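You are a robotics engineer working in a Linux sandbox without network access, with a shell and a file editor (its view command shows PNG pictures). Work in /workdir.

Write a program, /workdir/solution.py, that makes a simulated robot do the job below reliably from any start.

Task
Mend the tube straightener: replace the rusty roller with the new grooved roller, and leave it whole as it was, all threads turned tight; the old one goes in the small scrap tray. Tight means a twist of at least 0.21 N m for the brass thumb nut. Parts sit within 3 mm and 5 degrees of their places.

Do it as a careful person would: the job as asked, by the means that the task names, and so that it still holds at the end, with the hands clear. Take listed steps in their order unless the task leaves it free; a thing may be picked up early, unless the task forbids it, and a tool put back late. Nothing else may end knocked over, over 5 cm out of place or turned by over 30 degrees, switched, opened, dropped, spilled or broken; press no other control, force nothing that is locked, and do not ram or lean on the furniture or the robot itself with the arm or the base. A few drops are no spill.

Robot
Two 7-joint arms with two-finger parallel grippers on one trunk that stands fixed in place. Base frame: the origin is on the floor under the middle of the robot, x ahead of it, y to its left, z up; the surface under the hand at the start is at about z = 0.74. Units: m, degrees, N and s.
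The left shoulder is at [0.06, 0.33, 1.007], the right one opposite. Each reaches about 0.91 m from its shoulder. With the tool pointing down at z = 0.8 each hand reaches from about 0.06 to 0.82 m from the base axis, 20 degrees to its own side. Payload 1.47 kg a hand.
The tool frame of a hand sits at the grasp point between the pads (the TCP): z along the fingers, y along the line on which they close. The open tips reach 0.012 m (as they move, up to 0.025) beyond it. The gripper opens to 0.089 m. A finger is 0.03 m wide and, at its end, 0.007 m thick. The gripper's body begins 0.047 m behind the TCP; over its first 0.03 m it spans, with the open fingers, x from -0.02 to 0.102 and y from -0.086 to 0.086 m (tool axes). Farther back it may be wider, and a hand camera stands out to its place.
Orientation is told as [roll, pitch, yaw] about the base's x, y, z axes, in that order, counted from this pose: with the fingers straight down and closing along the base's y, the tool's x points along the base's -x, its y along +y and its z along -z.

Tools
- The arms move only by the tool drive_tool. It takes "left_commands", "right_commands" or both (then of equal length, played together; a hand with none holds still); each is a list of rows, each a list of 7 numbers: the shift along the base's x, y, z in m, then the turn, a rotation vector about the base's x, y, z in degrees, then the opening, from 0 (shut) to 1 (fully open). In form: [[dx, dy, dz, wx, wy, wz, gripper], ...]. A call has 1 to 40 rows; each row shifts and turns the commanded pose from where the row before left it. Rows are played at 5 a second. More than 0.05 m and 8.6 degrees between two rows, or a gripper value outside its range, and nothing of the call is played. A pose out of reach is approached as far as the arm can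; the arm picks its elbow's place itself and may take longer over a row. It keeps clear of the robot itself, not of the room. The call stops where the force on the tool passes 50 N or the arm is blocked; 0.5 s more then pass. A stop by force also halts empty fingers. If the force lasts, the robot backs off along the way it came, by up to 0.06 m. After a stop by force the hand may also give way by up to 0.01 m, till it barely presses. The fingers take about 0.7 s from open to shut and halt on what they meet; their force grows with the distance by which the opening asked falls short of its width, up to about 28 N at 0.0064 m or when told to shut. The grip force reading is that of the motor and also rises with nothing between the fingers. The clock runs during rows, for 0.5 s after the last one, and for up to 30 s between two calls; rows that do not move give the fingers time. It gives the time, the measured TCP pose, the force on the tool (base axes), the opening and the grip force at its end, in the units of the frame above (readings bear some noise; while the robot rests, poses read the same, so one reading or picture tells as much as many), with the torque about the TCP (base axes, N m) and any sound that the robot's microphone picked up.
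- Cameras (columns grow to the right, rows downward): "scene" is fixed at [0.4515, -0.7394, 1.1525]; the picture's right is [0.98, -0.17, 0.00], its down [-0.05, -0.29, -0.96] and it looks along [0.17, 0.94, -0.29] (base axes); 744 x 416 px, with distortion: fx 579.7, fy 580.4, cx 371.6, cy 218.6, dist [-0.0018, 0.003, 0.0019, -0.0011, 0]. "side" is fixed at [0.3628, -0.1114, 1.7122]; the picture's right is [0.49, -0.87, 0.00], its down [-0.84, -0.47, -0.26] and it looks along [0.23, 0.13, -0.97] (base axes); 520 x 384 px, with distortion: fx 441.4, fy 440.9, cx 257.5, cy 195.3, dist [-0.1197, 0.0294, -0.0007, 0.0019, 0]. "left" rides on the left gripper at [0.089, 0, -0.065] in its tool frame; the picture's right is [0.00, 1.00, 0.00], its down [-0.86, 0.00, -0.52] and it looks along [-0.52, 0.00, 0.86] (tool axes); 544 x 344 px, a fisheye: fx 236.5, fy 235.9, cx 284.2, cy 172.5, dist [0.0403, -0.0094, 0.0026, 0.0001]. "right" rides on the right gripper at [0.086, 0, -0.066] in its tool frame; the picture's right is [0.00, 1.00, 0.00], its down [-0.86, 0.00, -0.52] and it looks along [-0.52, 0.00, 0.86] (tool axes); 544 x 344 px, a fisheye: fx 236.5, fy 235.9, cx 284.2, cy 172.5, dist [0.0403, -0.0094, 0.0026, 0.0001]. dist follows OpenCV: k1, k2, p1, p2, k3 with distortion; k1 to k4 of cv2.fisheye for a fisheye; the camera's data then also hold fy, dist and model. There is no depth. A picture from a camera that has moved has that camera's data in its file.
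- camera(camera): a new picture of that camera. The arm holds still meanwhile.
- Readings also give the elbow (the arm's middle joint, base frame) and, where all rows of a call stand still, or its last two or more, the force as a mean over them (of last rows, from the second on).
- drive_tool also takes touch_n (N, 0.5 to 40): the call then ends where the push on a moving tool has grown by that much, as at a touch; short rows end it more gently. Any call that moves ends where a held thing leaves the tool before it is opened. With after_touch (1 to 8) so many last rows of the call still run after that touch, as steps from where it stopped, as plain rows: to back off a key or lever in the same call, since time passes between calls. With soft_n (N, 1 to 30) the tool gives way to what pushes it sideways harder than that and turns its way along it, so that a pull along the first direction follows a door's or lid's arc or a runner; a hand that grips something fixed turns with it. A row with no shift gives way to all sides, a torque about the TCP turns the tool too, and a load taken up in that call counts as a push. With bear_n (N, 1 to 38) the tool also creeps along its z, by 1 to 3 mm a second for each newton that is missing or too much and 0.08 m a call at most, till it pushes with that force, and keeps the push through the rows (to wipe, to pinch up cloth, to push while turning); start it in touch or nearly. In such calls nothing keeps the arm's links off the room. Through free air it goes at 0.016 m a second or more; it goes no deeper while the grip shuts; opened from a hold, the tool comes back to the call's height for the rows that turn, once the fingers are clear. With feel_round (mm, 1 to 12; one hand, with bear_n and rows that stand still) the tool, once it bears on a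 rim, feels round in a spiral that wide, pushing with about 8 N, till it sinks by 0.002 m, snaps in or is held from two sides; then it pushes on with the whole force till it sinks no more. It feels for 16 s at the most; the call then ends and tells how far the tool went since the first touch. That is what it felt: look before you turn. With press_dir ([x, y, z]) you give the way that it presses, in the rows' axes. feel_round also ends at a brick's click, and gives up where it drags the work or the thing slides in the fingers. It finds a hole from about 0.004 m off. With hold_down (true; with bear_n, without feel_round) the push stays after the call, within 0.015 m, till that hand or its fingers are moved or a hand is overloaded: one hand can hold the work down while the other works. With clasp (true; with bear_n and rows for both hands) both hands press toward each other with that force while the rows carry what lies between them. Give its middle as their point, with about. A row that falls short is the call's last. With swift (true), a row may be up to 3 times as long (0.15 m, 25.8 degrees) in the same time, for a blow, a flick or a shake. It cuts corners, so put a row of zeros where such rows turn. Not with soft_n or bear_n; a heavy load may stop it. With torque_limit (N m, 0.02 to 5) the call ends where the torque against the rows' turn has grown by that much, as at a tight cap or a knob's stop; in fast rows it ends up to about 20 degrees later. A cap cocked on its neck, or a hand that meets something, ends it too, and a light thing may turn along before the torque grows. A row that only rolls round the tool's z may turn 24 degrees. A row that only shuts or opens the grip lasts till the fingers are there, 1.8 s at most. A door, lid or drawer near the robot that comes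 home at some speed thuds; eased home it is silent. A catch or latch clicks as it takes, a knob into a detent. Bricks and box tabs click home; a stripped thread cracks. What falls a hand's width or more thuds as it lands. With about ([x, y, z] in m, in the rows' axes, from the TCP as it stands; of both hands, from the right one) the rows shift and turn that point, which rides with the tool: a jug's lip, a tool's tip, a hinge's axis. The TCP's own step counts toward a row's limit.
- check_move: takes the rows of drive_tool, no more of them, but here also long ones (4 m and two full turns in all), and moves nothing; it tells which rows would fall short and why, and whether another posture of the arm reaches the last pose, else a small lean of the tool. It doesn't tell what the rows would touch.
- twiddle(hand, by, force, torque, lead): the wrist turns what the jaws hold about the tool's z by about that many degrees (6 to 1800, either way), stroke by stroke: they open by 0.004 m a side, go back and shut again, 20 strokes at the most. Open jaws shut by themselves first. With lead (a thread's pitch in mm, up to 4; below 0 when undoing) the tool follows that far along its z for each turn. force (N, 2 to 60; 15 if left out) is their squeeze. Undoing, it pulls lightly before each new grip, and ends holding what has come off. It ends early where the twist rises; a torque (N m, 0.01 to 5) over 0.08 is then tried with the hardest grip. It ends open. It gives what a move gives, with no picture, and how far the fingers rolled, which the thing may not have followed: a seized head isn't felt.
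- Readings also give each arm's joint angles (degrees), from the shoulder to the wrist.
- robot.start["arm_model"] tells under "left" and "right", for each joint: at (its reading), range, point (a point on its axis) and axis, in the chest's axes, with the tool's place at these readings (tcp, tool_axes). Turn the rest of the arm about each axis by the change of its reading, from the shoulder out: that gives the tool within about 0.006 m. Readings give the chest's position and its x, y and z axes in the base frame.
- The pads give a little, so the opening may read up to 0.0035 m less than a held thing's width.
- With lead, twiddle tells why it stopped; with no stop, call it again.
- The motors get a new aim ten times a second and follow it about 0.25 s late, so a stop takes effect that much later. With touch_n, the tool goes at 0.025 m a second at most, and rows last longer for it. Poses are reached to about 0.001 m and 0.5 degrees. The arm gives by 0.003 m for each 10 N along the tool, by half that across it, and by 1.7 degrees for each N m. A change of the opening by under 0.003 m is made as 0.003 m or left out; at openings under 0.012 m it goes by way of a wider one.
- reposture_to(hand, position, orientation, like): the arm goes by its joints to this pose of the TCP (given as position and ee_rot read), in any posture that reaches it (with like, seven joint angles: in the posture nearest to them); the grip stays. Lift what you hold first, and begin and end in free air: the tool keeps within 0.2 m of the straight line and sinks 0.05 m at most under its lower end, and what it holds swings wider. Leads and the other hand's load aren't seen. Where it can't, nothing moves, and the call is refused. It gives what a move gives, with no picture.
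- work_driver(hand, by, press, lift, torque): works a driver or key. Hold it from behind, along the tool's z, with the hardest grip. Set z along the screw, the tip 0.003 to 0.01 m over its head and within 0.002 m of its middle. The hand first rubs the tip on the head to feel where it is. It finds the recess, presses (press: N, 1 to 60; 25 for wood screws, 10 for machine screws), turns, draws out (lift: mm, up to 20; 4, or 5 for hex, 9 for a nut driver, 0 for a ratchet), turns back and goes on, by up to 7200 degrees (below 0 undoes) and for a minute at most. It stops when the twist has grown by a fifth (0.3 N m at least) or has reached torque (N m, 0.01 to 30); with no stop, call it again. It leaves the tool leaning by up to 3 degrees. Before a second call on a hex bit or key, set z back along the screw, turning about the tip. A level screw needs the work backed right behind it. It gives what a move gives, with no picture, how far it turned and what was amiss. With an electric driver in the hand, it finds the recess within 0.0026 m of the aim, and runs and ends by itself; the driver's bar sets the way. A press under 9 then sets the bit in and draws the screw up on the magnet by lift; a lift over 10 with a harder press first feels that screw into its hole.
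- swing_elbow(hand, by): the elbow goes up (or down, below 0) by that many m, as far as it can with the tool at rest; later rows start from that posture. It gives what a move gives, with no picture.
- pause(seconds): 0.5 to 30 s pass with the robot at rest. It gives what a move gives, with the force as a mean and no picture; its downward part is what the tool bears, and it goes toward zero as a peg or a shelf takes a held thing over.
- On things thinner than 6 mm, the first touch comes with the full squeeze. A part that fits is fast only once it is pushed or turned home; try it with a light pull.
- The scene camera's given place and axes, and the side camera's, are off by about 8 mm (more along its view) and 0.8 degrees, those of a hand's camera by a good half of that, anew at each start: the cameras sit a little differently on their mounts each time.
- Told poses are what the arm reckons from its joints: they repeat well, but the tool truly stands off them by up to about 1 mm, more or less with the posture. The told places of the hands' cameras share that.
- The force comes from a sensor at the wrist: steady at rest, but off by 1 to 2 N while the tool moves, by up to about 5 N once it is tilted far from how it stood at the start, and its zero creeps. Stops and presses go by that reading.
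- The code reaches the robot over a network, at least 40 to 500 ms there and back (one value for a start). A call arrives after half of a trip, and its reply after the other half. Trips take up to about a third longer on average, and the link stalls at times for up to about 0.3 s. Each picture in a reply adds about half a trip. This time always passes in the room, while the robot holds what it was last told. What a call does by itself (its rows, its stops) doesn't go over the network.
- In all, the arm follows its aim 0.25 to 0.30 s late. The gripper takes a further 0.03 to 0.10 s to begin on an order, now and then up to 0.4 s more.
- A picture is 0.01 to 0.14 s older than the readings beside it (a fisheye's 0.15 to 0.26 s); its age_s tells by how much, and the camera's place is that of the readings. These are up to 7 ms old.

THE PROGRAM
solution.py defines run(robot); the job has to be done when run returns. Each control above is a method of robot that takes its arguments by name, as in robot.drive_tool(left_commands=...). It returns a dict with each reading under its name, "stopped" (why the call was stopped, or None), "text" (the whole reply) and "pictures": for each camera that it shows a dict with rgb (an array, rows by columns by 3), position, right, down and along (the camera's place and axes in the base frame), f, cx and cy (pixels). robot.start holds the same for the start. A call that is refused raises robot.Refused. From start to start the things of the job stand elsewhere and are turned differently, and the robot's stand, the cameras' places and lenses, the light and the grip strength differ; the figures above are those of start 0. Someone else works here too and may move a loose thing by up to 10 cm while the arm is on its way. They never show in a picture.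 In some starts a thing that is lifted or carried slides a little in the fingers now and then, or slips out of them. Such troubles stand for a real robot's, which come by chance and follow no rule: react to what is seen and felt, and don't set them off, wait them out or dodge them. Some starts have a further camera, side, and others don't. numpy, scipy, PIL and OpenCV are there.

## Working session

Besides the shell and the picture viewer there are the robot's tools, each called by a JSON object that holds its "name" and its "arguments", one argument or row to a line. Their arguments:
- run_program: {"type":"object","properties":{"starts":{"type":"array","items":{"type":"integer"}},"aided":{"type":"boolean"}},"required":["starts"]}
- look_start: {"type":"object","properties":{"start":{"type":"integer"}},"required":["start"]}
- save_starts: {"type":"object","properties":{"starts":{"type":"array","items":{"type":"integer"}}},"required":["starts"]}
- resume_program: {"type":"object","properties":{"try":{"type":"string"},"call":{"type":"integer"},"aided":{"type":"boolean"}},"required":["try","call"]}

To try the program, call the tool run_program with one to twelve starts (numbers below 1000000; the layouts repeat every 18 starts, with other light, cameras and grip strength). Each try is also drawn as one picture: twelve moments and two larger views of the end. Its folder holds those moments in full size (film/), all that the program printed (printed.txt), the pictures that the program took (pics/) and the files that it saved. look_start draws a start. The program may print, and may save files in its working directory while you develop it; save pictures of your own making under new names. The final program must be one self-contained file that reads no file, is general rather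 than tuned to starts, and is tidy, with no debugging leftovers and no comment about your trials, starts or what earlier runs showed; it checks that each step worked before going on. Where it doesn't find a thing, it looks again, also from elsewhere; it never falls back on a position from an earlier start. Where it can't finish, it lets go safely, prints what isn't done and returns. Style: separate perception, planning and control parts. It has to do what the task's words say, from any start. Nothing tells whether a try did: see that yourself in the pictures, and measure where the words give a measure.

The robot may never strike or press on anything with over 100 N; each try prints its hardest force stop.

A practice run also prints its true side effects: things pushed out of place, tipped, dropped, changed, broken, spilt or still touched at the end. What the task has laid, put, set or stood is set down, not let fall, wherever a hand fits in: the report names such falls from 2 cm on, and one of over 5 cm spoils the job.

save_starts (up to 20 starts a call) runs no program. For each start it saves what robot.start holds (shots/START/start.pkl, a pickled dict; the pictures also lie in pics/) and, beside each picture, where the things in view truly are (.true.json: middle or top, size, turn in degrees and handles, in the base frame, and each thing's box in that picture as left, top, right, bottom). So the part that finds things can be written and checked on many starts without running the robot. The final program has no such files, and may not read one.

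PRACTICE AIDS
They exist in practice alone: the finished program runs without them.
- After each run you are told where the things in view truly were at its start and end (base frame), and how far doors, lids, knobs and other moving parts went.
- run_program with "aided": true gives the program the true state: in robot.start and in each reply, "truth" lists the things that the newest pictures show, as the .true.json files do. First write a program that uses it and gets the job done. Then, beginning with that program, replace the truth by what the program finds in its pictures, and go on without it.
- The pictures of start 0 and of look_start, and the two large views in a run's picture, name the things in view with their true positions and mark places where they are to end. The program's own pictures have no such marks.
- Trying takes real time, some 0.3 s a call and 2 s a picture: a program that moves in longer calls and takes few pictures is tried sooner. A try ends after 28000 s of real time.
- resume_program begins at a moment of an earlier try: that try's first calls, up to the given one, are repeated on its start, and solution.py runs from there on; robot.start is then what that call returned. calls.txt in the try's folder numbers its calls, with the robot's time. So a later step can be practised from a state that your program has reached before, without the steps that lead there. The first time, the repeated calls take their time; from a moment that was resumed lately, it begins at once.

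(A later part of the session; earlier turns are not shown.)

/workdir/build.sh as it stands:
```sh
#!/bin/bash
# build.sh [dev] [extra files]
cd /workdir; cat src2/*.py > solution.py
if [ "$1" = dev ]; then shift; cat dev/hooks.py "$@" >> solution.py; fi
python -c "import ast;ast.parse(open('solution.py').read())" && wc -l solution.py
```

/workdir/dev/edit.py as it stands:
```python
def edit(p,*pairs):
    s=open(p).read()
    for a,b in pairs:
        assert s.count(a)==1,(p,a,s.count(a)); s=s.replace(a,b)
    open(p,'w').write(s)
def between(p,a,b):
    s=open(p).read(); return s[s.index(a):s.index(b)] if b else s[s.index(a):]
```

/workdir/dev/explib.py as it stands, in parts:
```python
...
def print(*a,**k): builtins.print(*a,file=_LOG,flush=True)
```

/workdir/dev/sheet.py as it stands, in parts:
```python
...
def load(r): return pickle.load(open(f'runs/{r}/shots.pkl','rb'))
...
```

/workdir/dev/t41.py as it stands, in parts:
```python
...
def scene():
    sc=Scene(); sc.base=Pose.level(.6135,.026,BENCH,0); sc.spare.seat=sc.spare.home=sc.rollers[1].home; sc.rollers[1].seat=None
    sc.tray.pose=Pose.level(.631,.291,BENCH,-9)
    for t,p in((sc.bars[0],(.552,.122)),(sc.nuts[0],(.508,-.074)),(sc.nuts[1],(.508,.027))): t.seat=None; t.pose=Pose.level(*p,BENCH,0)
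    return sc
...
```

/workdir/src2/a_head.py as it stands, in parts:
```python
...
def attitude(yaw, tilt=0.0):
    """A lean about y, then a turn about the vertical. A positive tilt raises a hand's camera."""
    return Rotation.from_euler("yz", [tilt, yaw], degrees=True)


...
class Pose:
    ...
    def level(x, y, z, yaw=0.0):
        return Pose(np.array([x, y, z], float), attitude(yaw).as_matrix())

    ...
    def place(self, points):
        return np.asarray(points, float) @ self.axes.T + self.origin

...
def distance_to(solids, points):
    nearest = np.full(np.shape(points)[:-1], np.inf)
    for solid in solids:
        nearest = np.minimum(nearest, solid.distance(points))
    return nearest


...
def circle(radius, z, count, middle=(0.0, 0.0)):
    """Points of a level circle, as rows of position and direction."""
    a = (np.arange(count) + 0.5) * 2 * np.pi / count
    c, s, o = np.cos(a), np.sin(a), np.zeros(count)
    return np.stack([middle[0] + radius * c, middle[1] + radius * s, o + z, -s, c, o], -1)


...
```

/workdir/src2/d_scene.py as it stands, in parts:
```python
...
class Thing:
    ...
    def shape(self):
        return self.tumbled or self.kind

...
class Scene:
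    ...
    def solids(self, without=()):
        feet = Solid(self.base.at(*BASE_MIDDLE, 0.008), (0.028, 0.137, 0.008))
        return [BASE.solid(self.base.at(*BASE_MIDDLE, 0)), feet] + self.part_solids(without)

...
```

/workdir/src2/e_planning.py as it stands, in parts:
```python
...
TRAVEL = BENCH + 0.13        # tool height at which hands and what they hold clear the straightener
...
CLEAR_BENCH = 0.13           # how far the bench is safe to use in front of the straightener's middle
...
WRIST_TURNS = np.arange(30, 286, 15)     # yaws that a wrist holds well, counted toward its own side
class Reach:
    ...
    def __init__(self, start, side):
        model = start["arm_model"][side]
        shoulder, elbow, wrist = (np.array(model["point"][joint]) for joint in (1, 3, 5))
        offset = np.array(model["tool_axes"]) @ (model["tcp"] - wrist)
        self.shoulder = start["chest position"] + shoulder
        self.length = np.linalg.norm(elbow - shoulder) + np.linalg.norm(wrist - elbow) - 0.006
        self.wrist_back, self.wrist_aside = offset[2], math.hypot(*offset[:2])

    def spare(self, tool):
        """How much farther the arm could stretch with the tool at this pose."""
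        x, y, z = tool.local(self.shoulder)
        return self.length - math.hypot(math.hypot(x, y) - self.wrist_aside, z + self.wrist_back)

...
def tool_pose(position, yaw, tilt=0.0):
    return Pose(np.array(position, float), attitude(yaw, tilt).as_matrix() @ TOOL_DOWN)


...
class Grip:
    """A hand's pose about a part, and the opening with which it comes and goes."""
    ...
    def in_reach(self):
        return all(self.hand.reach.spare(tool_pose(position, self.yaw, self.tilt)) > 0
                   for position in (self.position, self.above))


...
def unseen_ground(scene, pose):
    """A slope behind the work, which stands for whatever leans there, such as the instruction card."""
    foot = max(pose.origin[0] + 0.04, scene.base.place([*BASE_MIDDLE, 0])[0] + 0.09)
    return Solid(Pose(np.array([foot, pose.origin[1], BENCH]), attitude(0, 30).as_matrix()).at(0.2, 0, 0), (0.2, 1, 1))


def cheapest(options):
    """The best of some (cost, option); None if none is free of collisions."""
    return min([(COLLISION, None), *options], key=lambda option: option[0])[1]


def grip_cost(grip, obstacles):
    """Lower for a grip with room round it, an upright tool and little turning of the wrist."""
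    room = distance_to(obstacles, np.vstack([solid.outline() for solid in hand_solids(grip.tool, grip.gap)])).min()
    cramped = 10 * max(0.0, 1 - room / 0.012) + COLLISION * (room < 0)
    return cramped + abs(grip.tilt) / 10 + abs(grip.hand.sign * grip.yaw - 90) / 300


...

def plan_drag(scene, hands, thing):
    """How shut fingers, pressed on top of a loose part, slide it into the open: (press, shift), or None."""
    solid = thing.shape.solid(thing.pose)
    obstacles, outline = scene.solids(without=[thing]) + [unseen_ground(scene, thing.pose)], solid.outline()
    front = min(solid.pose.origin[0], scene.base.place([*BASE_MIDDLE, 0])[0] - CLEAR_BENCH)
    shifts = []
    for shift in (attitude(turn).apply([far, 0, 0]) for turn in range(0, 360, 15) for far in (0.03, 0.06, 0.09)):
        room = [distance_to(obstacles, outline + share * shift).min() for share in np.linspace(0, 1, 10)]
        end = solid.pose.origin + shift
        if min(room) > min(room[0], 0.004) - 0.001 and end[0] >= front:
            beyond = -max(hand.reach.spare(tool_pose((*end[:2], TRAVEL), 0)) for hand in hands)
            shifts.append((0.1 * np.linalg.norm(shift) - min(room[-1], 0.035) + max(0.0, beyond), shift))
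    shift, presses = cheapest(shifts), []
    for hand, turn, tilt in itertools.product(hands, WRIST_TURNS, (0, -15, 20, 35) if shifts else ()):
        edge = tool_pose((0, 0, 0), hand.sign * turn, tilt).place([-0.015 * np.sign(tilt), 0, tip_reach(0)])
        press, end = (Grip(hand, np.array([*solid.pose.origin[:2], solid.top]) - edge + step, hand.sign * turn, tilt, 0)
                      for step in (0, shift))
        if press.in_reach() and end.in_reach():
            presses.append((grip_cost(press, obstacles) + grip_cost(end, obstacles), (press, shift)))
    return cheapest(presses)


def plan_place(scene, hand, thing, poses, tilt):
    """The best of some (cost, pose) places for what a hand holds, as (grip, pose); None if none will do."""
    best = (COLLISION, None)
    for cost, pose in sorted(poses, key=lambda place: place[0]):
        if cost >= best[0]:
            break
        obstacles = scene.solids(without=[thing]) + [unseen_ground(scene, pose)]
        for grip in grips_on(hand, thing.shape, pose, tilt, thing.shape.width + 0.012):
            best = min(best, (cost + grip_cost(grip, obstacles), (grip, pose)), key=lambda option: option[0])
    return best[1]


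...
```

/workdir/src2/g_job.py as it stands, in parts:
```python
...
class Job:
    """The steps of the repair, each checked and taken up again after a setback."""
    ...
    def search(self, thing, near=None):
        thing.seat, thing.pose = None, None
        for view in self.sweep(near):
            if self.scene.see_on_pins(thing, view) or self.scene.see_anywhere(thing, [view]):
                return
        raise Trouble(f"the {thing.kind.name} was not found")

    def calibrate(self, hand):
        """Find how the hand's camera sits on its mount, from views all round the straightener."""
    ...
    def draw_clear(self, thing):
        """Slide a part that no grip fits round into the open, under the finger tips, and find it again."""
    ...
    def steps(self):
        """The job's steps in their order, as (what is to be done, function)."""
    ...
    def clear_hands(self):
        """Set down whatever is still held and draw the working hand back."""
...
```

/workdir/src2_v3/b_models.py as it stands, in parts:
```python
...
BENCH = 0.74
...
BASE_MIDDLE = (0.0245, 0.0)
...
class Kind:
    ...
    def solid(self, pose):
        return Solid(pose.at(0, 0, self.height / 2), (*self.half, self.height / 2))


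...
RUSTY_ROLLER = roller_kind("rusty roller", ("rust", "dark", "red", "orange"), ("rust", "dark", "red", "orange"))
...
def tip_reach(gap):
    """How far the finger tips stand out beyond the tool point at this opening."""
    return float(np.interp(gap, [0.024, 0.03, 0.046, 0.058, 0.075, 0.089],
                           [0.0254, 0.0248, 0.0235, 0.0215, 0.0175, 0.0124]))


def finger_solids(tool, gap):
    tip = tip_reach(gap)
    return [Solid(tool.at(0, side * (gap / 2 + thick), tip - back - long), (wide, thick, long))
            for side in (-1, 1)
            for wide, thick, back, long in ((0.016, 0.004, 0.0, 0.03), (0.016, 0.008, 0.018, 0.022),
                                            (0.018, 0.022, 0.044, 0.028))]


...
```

View /workdir/view/a.png

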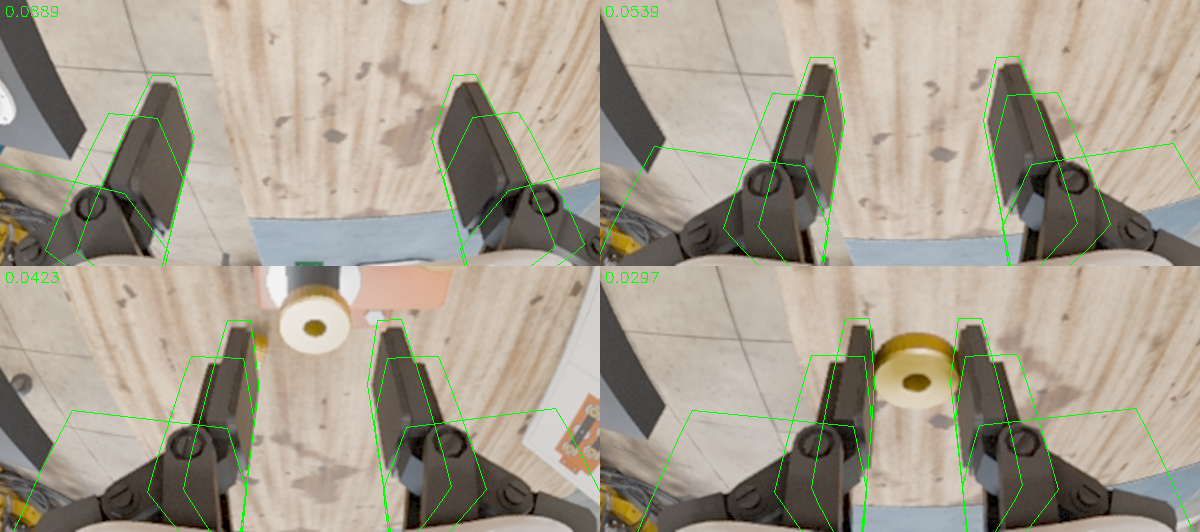

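```bash
cd /workdir; cat > /tmp/e.py <<'E'
exec(open('dev/edit.py').read())
edit('src2/b_models.py',
('''((0.016, 0.004, 0.0, 0.03), (0.016, 0.008, 0.018, 0.022),
                                            (0.018, 0.022, 0.044, 0.028))]''','''((0.016, 0.004, 0.0, 0.03), (0.016, 0.0065, 0.018, 0.022),
                                            (0.018, 0.01, 0.042, 0.01), (0.018, 0.022, 0.053, 0.0235))]'''))
s=open('src2/e_planning.py').read()
a=s.index('def plan_drag'); b=s.index('def plan_place')
s=s[:a]+'''def clearing_shift(scene, hands, solid, obstacles):
    """The level shift that slides a solid to the most open place within reach, or None."""
    outline, options = solid.outline(), []
    front = min(solid.pose.origin[0], scene.base.place([*BASE_MIDDLE, 0])[0] - CLEAR_BENCH)
    for turn, far in itertools.product(range(0, 360, 15), (0.03, 0.06, 0.1, 0.16)):
        shift = attitude(scene.base.yaw + turn).apply([far, 0, 0])
        room = [distance_to(obstacles, outline + share * shift).min() for share in np.linspace(0, 1, 10)]
        x, y, _ = solid.pose.origin + shift
        if min(room) > min(room[0], 0.004) - 0.001 and x >= front:
            beyond = max(0.0, -max(hand.reach.spare(tool_pose((x, y, TRAVEL), 0)) for hand in hands))
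            options.append((0.05 * far + 0.2 * beyond - min(room[-1], 0.035), shift))
    return cheapest(options)


def plan_drag(scene, hands, thing):
    """How shut fingers, pressed on top of a loose part, slide it into the open: (press, shift), or None."""
    obstacles = scene.solids(without=[thing]) + [unseen_ground(scene, thing.pose)]
    shift = clearing_shift(scene, hands, thing.shape.solid(thing.pose), obstacles)
    if shift is None:
        return None
    tops = thing.pose.place(circle(thing.shape.width / 4, thing.shape.height, 24)[:, :3])
    top, options = tops[distance_to(obstacles, tops).argmax()], []
    for hand, turn, tilt in itertools.product(hands, WRIST_TURNS, (0, -15, 20, 35)):
        yaw = hand.sign * turn
        position = top - tool_pose((0, 0, 0), yaw, tilt).place([-0.015 * np.sign(tilt), 0, tip_reach(0)])
        press, end = Grip(hand, position, yaw, tilt, 0.0), Grip(hand, position + shift, yaw, tilt, 0.0)
        if press.in_reach() and end.in_reach():
            options.append((grip_cost(press, obstacles) + grip_cost(end, obstacles) + abs(tilt) / 3, (press, shift)))
    return cheapest(options)


'''+s[b:]
open('src2/e_planning.py','w').write(s)
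E
python /tmp/e.py; python dev/t41.py
cat > dev/p5.py <<'E'


import base64
_ARM=_pk.loads(base64.b64decode(ARM))
def _run(robot):
    robot.start=dict(robot.start); robot.start.setdefault('arm_model',_ARM); robot.start.update(robot.pause(seconds=0.5))
    job=Job(robot); sc=job.scene; sc.base=Pose.level(.6135,.026,BENCH,0)
    job.rusty=sc.rollers[1]; job.rusty.kind=RUSTY_ROLLER; sc.spare.seat=sc.spare.home=job.rusty.home; job.bar=sc.bars[0]; job.nuts=sc.nuts[:2]
    sc.tray.pose=Pose.level(.631,.291,BENCH,-9)
    for t,p in((job.bar,(.552,.122)),(sc.nuts[0],(.508,-.074)),(sc.nuts[1],(.508,.027)),(job.rusty,(.629,.292))): t.seat=None; t.disturbed=True; t.pose=Pose.level(*p,BENCH,0)
    job.rusty.pose.origin[2]+=.004
    for h in job.hands: job.calibrate(h)
    job.search(job.bar,job.bar.pose.origin)
    job.draw_clear(job.bar)
    for t in job.nuts: job.draw_clear(t)
    for name,f in job.steps()[3:]: f()
    job.clear_hands(); print('done')
E
python - <<'E'
import pickle,base64
s=open('/workdir/dev/p5.py').read().replace('(ARM)','(%r)'%base64.b64encode(pickle.dumps(pickle.load(open('/workdir/shots/0/start.pkl','rb'))['arm_model'])).decode())
open('/workdir/dev/p5.py','w').write(s)
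E
./build.sh dev dev/p5.py
```

```text
bar (0.552, 0.122) [None, ('right', -60, 0, array([-42.43,  42.43,   0.  ])), ('left', 90.0, 0)] 2.2s
bar (0.5675, 0.026) [None, ('right', -75, 0, array([-15.  ,  25.98,   0.  ])), None, ('right', -30, 0, array([ 0., 30.,  0.])), None, ('left', 45, 0, array([-41.41, 154.55,   0.  ])), ('left', 90.0, 0)] 5.9s
bar (0.5675, 0.122) [None, ('right', -90, 0, array([-51.96,  30.  ,   0.  ])), ('left', 90.0, 0)] 2.1s
bar (0.71, 0.03) [None, ('left', 180, 20, array([ 7.76, 28.98,  0.  ])), None, ('left', 90, 20, array([ 7.76, 28.98,  0.  ])), None, ('left', 270, -15, array([ 0., 30.,  0.])), None] 3.0s
bar (0.6, 0.178) [('left', 180.0, 30)] 0.1s
nut (0.5648, 0) [None, ('right', -90, 0, array([-42.43, -42.43,   0.  ])), ('left', 45.0, 0)] 4.7s
nut (0.594, 0.151) [None, ('left', 180, 0, array([-21.21,  21.21,   0.  ])), ('left', 120.0, 0)] 3.5s
nut (0.712, 0) [None, ('right', -180, 20, array([  -0., -160.,    0.])), ('right', -30.0, 0)] 2.0s
nut (0.54, 0.12) [('left', 180.0, 30)] 1.4s
roller (0.557, -0.02) [('left', 180.0, 20)] 1.4s
roller (0.586, -0.107) [('left', 45.0, 0)] 1.3s
roller (0.72, 0) [('left', 180.0, 20)] 0.6s
1598 solution.py
```

{"name": "resume_program", "arguments": {
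  "try": "026_start1005",
  "call": 286,
  "aided": true
}}

```text
start 1005: the program ran to its end; ended at 1141 s after 227 calls; force stops 0; side effects: none; picture: runs/027_start1005/film.png
truly, at the start (base frame, m): grooved roller middle [0.613, 0.098, 0.783], turned -90.0 degrees; grooved roller middle [0.71, -0.151, 0.752], turned -78.0 degrees; grooved roller middle [0.614, -0.046, 0.783], turned -90.0 degrees; grooved roller middle [0.662, 0.062, 0.783], turned -90.0 degrees; grooved roller middle [0.663, -0.01, 0.783], turned -90.0 degrees; long tie bar middle [0.613, 0.026, 0.801], turned -90.0 degrees; short tie bar middle [0.662, 0.026, 0.801], turned -90.0 degrees; brass thumb nut middle [0.613, 0.098, 0.813], turned -90.0 degrees; brass thumb nut middle [0.614, -0.046, 0.813], turned -90.0 degrees; brass thumb nut middle [0.662, 0.062, 0.813], turned -90.0 degrees; brass thumb nut middle [0.663, -0.01, 0.813], turned -90.0 degrees; rusty roller middle [0.613, 0.026, 0.783], turned -90.0 degrees; strt scrap top [0.631, 0.291, 0.744], turned -99.0 degrees; small scrap tray middle [0.631, 0.291, 0.758], turned -99.0 degrees
truly, at the end (base frame, m): grooved roller middle [0.613, 0.098, 0.783], turned -90.0 degrees; grooved roller middle [0.614, 0.026, 0.783], turned 131.0 degrees; grooved roller middle [0.614, -0.046, 0.783], turned -90.0 degrees; grooved roller middle [0.662, 0.062, 0.783], turned -90.0 degrees; grooved roller middle [0.663, -0.01, 0.783], turned -90.0 degrees; long tie bar middle [0.613, 0.026, 0.801], turned -90.0 degrees; short tie bar middle [0.662, 0.026, 0.801], turned -90.0 degrees; brass thumb nut middle [0.614, -0.046, 0.813], turned -176.0 degrees; brass thumb nut middle [0.613, 0.098, 0.813],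 turned 150.0 degrees; brass thumb nut middle [0.662, 0.062, 0.813], turned -100.0 degrees; brass thumb nut middle [0.663, -0.01, 0.813], turned -101.0 degrees; rusty roller middle [0.629, 0.292, 0.756], turned -135.0 degrees; strt scrap top [0.631, 0.291, 0.744], turned -99.0 degrees; small scrap tray middle [0.631, 0.291, 0.758], turned -99.0 degrees
done
```

```bash
cd /workdir; sed -n '/> draw_clear/,/> insist/p' runs/027_start1005/log.txt | grep -v "0.12,0.12\|see_on_pins" | sed 's/ q \[[^]]*\]//; s/{.position.*\]} p/REPOSTURE p/' | cut -c1-210 | head -50; python dev/slips.py 017; python dev/slips.py 020;  python dev/slips.py 016
```

```text
> draw_clear long tie bar
  = plan_drag -> (Grip(right [0.5452 0.1206 0.7754] y-60 t0 g0.000),[-0.0424 0.0424 0.0000])
  #46 t528 l n15  p [0.3298, 0.4, 1.0262] e [-0.2, 0.0, 29.9] F [0.1, -0.3, -0.3] Mz 0.01 gap 0.0886 gf 0.0  
  #47 t530 r n0 REPOSTURE p [0.5405, -0.1498, 0.9866] e [-0.2, 0.1, -45.0] F [0.3, 0.2, 0.0] Mz 0.01 gap 0.0886 gf 0.0  
  #49 t534 r n12  p [0.5459, 0.1199, 0.8716] e [0.1, -0.1, -60.2] F [0.1, 0.2, -0.1] Mz 0.01 gap 0.0 gf 20.8  
  #50 t539 r n21 {'touch_n': 5.0} p [0.5456, 0.1198, 0.7739] e [0.0, 0.0, -60.2] F [0.1, 0.2, 1.1] Mz 0.01 gap 0.0 gf 22.3 stopped in row 21 (right hand): TOUCH 
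  #51 t544 r n20 {'bear_n': 10, 'press_dir': [0, 0, -1]} p [0.507, 0.1616, 0.774] e [0.5, -0.1, -60.0] F [1.4, -2.2, 10.0] Mz 0.06 gap 0.0 gf 21.0  
  #52 t547 r n10  p [0.5028, 0.1618, 0.8603] e [-0.2, 0.0, -59.9] F [0.2, 0.2, 0.1] Mz 0.01 gap 0.0 gf 20.8  
  > search long tie bar [0.5087 0.1638 0.7400]
    #53 t549 r n6  p [0.5029, 0.1619, 0.9196] e [-0.2, 0.0, -59.9] F [0.1, 0.4, -0.1] Mz 0.01 gap 0.0 gf 20.3  
    #54 t554 r n24  p [0.3302, -0.4, 1.0275] e [-0.1, -0.3, -30.1] F [0.1, 0.5, 0.1] Mz 0.01 gap 0.0889 gf 0.1  
    #55 t556 l n0 REPOSTURE p [0.5398, 0.1489, 0.9859] e [0.0, -0.1, 45.0] F [-0.2, 0.0, -0.8] Mz 0.01 gap 0.0886 gf 0.1  
    #57 t558 l n6  p [0.5087, 0.1685, 0.9208] e [0.1, -0.2, 90.3] F [0.0, 0.1, -0.4] Mz 0.01 gap 0.0886 gf 0.0  
    * look 59 long[0.514, 0.164, 0.745]/0
    = find long tie bar view59 (0.62,0,0.3,0.56) -> (0.5981,<0.5127 0.1636 0.7400 y1.7 l0.0>,long tie bar/h10/0)
> draw_clear thumb nut
  = plan_drag -> (Grip(left [0.5006 -0.0750 0.7804] y90 t0 g0.000),[0.0212 0.0212 0.0000])
  #61 t567 l n10  p [0.5009, -0.0753, 0.8703] e [-0.1, -0.1, 90.0] F [-0.3, 0.2, -0.5] Mz 0.0 gap 0.0 gf 21.7  
  #62 t572 l n19 {'touch_n': 5.0} p [0.5011, -0.0759, 0.7792] e [-0.1, 0.0, 90.0] F [-0.2, 0.1, 0.6] Mz 0.01 gap 0.0 gf 21.5 stopped in row 19 (left hand): TOUCH 
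  #63 t575 l n13 {'bear_n': 10, 'press_dir': [0, 0, -1]} p [0.5232, -0.0571, 0.7793] e [-0.3, 0.5, 89.9] F [-1.9, -1.4, 9.4] Mz 0.06 gap 0.0 gf 22.3  
  #64 t578 l n10  p [0.5226, -0.0532, 0.863] e [0.2, 0.3, 89.9] F [-0.4, -0.5, -0.3] Mz 0.01 gap 0.0 gf 21.9  
  > search thumb nut [0.5292 -0.0528 0.7400]
    #65 t579 l n6  p [0.5225, -0.0536, 0.9197] e [0.2, 0.3, 89.9] F [-0.2, -0.1, -0.3] Mz 0.0 gap 0.0 gf 21.6  
    #66 t584 l n21  p [0.3289, 0.4002, 1.0265] e [0.1, 0.0, 30.1] F [0.3, 0.3, 0.2] Mz 0.0 gap 0.0889 gf 0.0  
    #67 t587 r n0 REPOSTURE p [0.5396, -0.1515, 0.987] e [-0.1, 0.1, -45.2] F [0.2, 0.0, 0.1] Mz 0.01 gap 0.0889 gf 0.0  
    #69 t589 r n6  p [0.53, -0.0551, 0.9199] e [-0.1, -0.2, -89.8] F [-0.1, 0.1, 0.0] Mz 0.02 gap 0.0889 gf 0.1  
    * look 71 brass[0.53, -0.055, 0.748]/0
    = find thumb nut view71 (0.62,0,0.3,0.56) -> (0.9253,<0.5285 -0.0544 0.7400 y-0.0 l0.0>,thumb nut/h15/0)
> draw_clear thumb nut
  = plan_drag -> (Grip(left [0.5090 0.0196 0.7804] y90 t0 g0.000),[0.0212 -0.0212 0.0000])
  #72 t603 r n17  p [0.3291, -0.4005, 1.0268] e [0.1, -0.2, -30.1] F [0.0, 0.0, 0.1] Mz 0.01 gap 0.0889 gf 0.1  
  #73 t605 l n0 REPOSTURE p [0.5397, 0.1511, 0.9864] e [0.2, 0.1, 45.0] F [-0.3, 0.1, -0.5] Mz 0.01 gap 0.0889 gf 0.0  
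  #75 t608 l n8  p [0.5099, 0.0201, 0.8711] e [-0.2, -0.2, 90.3] F [0.0, 0.2, -0.2] Mz 0.01 gap 0.0 gf 22.5  
  #76 t612 l n19 {'touch_n': 5.0} p [0.5097, 0.0201, 0.7792] e [-0.2, -0.1, 90.0] F [0.5, 0.3, -0.2] Mz 0.02 gap 0.0 gf 22.2 stopped in row 19 (left hand): TOUCH 
  #77 t615 l n13 {'bear_n': 10, 'press_dir': [0, 0, -1]} p [0.5318, -0.0019, 0.7792] e [-0.3, -0.2, 90.0] F [-4.0, 2.5, 11.8] Mz 0.03 gap 0.0 gf 21.7  
  #78 t619 l n10  p [0.5314, -0.0028, 0.8635] e [0.1, -0.3, 90.1] F [0.3, 0.2, -0.4] Mz 0.01 gap 0.0 gf 22.6  
  > search thumb nut [0.5292 0.0058 0.7400]
    #79 t620 l n1  p [0.5312, -0.0031, 0.8693] e [0.2, -0.1, 90.0] F [0.0, 0.1, -0.3] Mz 0.01 gap 0.0889 gf 0.1  
    #81 t622 l n3  p [0.5288, 0.0093, 0.9193] e [0.0, 0.0, 90.0] F [0.2, 0.0, -1.1] Mz 0.01 gap 0.0889 gf 0.1  
    * look 83 brass[0.531, 0.005, 0.748]/0
    = find thumb nut view83 (0.62,0,0.3,0.56) -> (0.8708,<0.5299 0.0040 0.7400 y-0.0 l0.0>,thumb nut/h15/0)
> insist f new roller
017_start41 108 thumb nut LOST [0.6138, -0.0446, 0.8698] 175 -> [0.5081, 0.0275, 0.8705] 179  n7 row 7 now [([0.506, 0.032, 0.748], 0, -147.0)]
017_start41 286 long tie bar SLID line_up [0.6135 0.027  0.8521] now [([0.614, 0.027, 0.827], 0, -90.0)]
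017_start41 453 thumb nut LOST [0.5099, -0.0539, 0.7663] 839 -> [0.5091, -0.0537, 0.8022] 841  n11 row 4 now [([0.613, -0.046, 0.813], 0, -153.0)]
017_start43 397 thumb nut LOST [0.5085, -0.0731, 0.7673] 772 -> [0.5086, -0.0732, 0.8667] 774  n11 row 11 now [([0.467, -0.099, 0.747], 180, 74.0)]
017_start43 413 thumb nut SLID take [ 0.4679 -0.0988  0.8695] now [([0.468, -0.1, 0.85], 180, 74.0)]
017_start43 429 thumb nut SLID take [ 0.5092 -0.0713  0.8689] now [([0.51, -0.073, 0.849], 179, 75.0)]
017_start45 299 new roller LOST [0.458, 0.0145, 0.767] 509 -> [0.4579, 0.0153, 0.8115] 510  n11 row 5 now [([0.564, -0.124, 0.783], 0, -34.0)]
017_start46 315 long tie bar LOST [0.4573, -0.1534, 0.7671] 518 -> [0.457, -0.1544, 0.8048] 519  n11 row 5 now [([0.564, -0.074, 0.801], 0, -90.0)]
017_start57 279 new roller LOST [0.4569, 0.135, 0.7665] 446 -> [0.4568, 0.1348, 0.8558] 448  n11 row 10 now [([0.564, -0.024, 0.783], 0, 56.0)]
017_start60 375 thumb nut LOST [0.4586, -0.1729, 0.7674] 733 -> [0.4585, -0.1726, 0.8372] 735  n11 row 8 now [([0.437, -0.192, 0.755], 90, 129.0)]
020_start57 199 long tie bar LOST [0.5626, -0.0239, 0.8698] 318 -> [0.4766, 0.107, 0.8702] 321  n8 row 7 now [([0.419, 0.073, 0.745], 180, -98.0)]
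020_start57 242 rusty roller LOST [0.6273, -0.2515, 0.7665] 396 -> [0.6273, -0.2518, 0.8708] 398  n11 row 11 now []
020_start60 #104 t172 r n3 {'touch_n': 18} p [0.5631, -0.2451, 0.8694] e [-0.1, -0.1, -40.0] F [-0.8, -0.5, -0.1] Mz 0.01 gap 0.0 gf 22.7 q [0, 14, 10, 116, -3, 50, -128] stopped in row 3 (right hand): the held t
016_start56 208 long tie bar LOST [0.6141, 0.0251, 0.8698] 337 -> [0.5088, 0.185, 0.8703] 341  n8 row 8 now [([0.522, 0.171, 0.745], 0, -91.0)]
```

```bash
cd /workdir; ./build.sh; awk 'length>120{print FILENAME": "FNR": "length}' src2/*.py; rm -rf src2_v4; cp -r src2 src2_v4
```

```text
1509 solution.py
```

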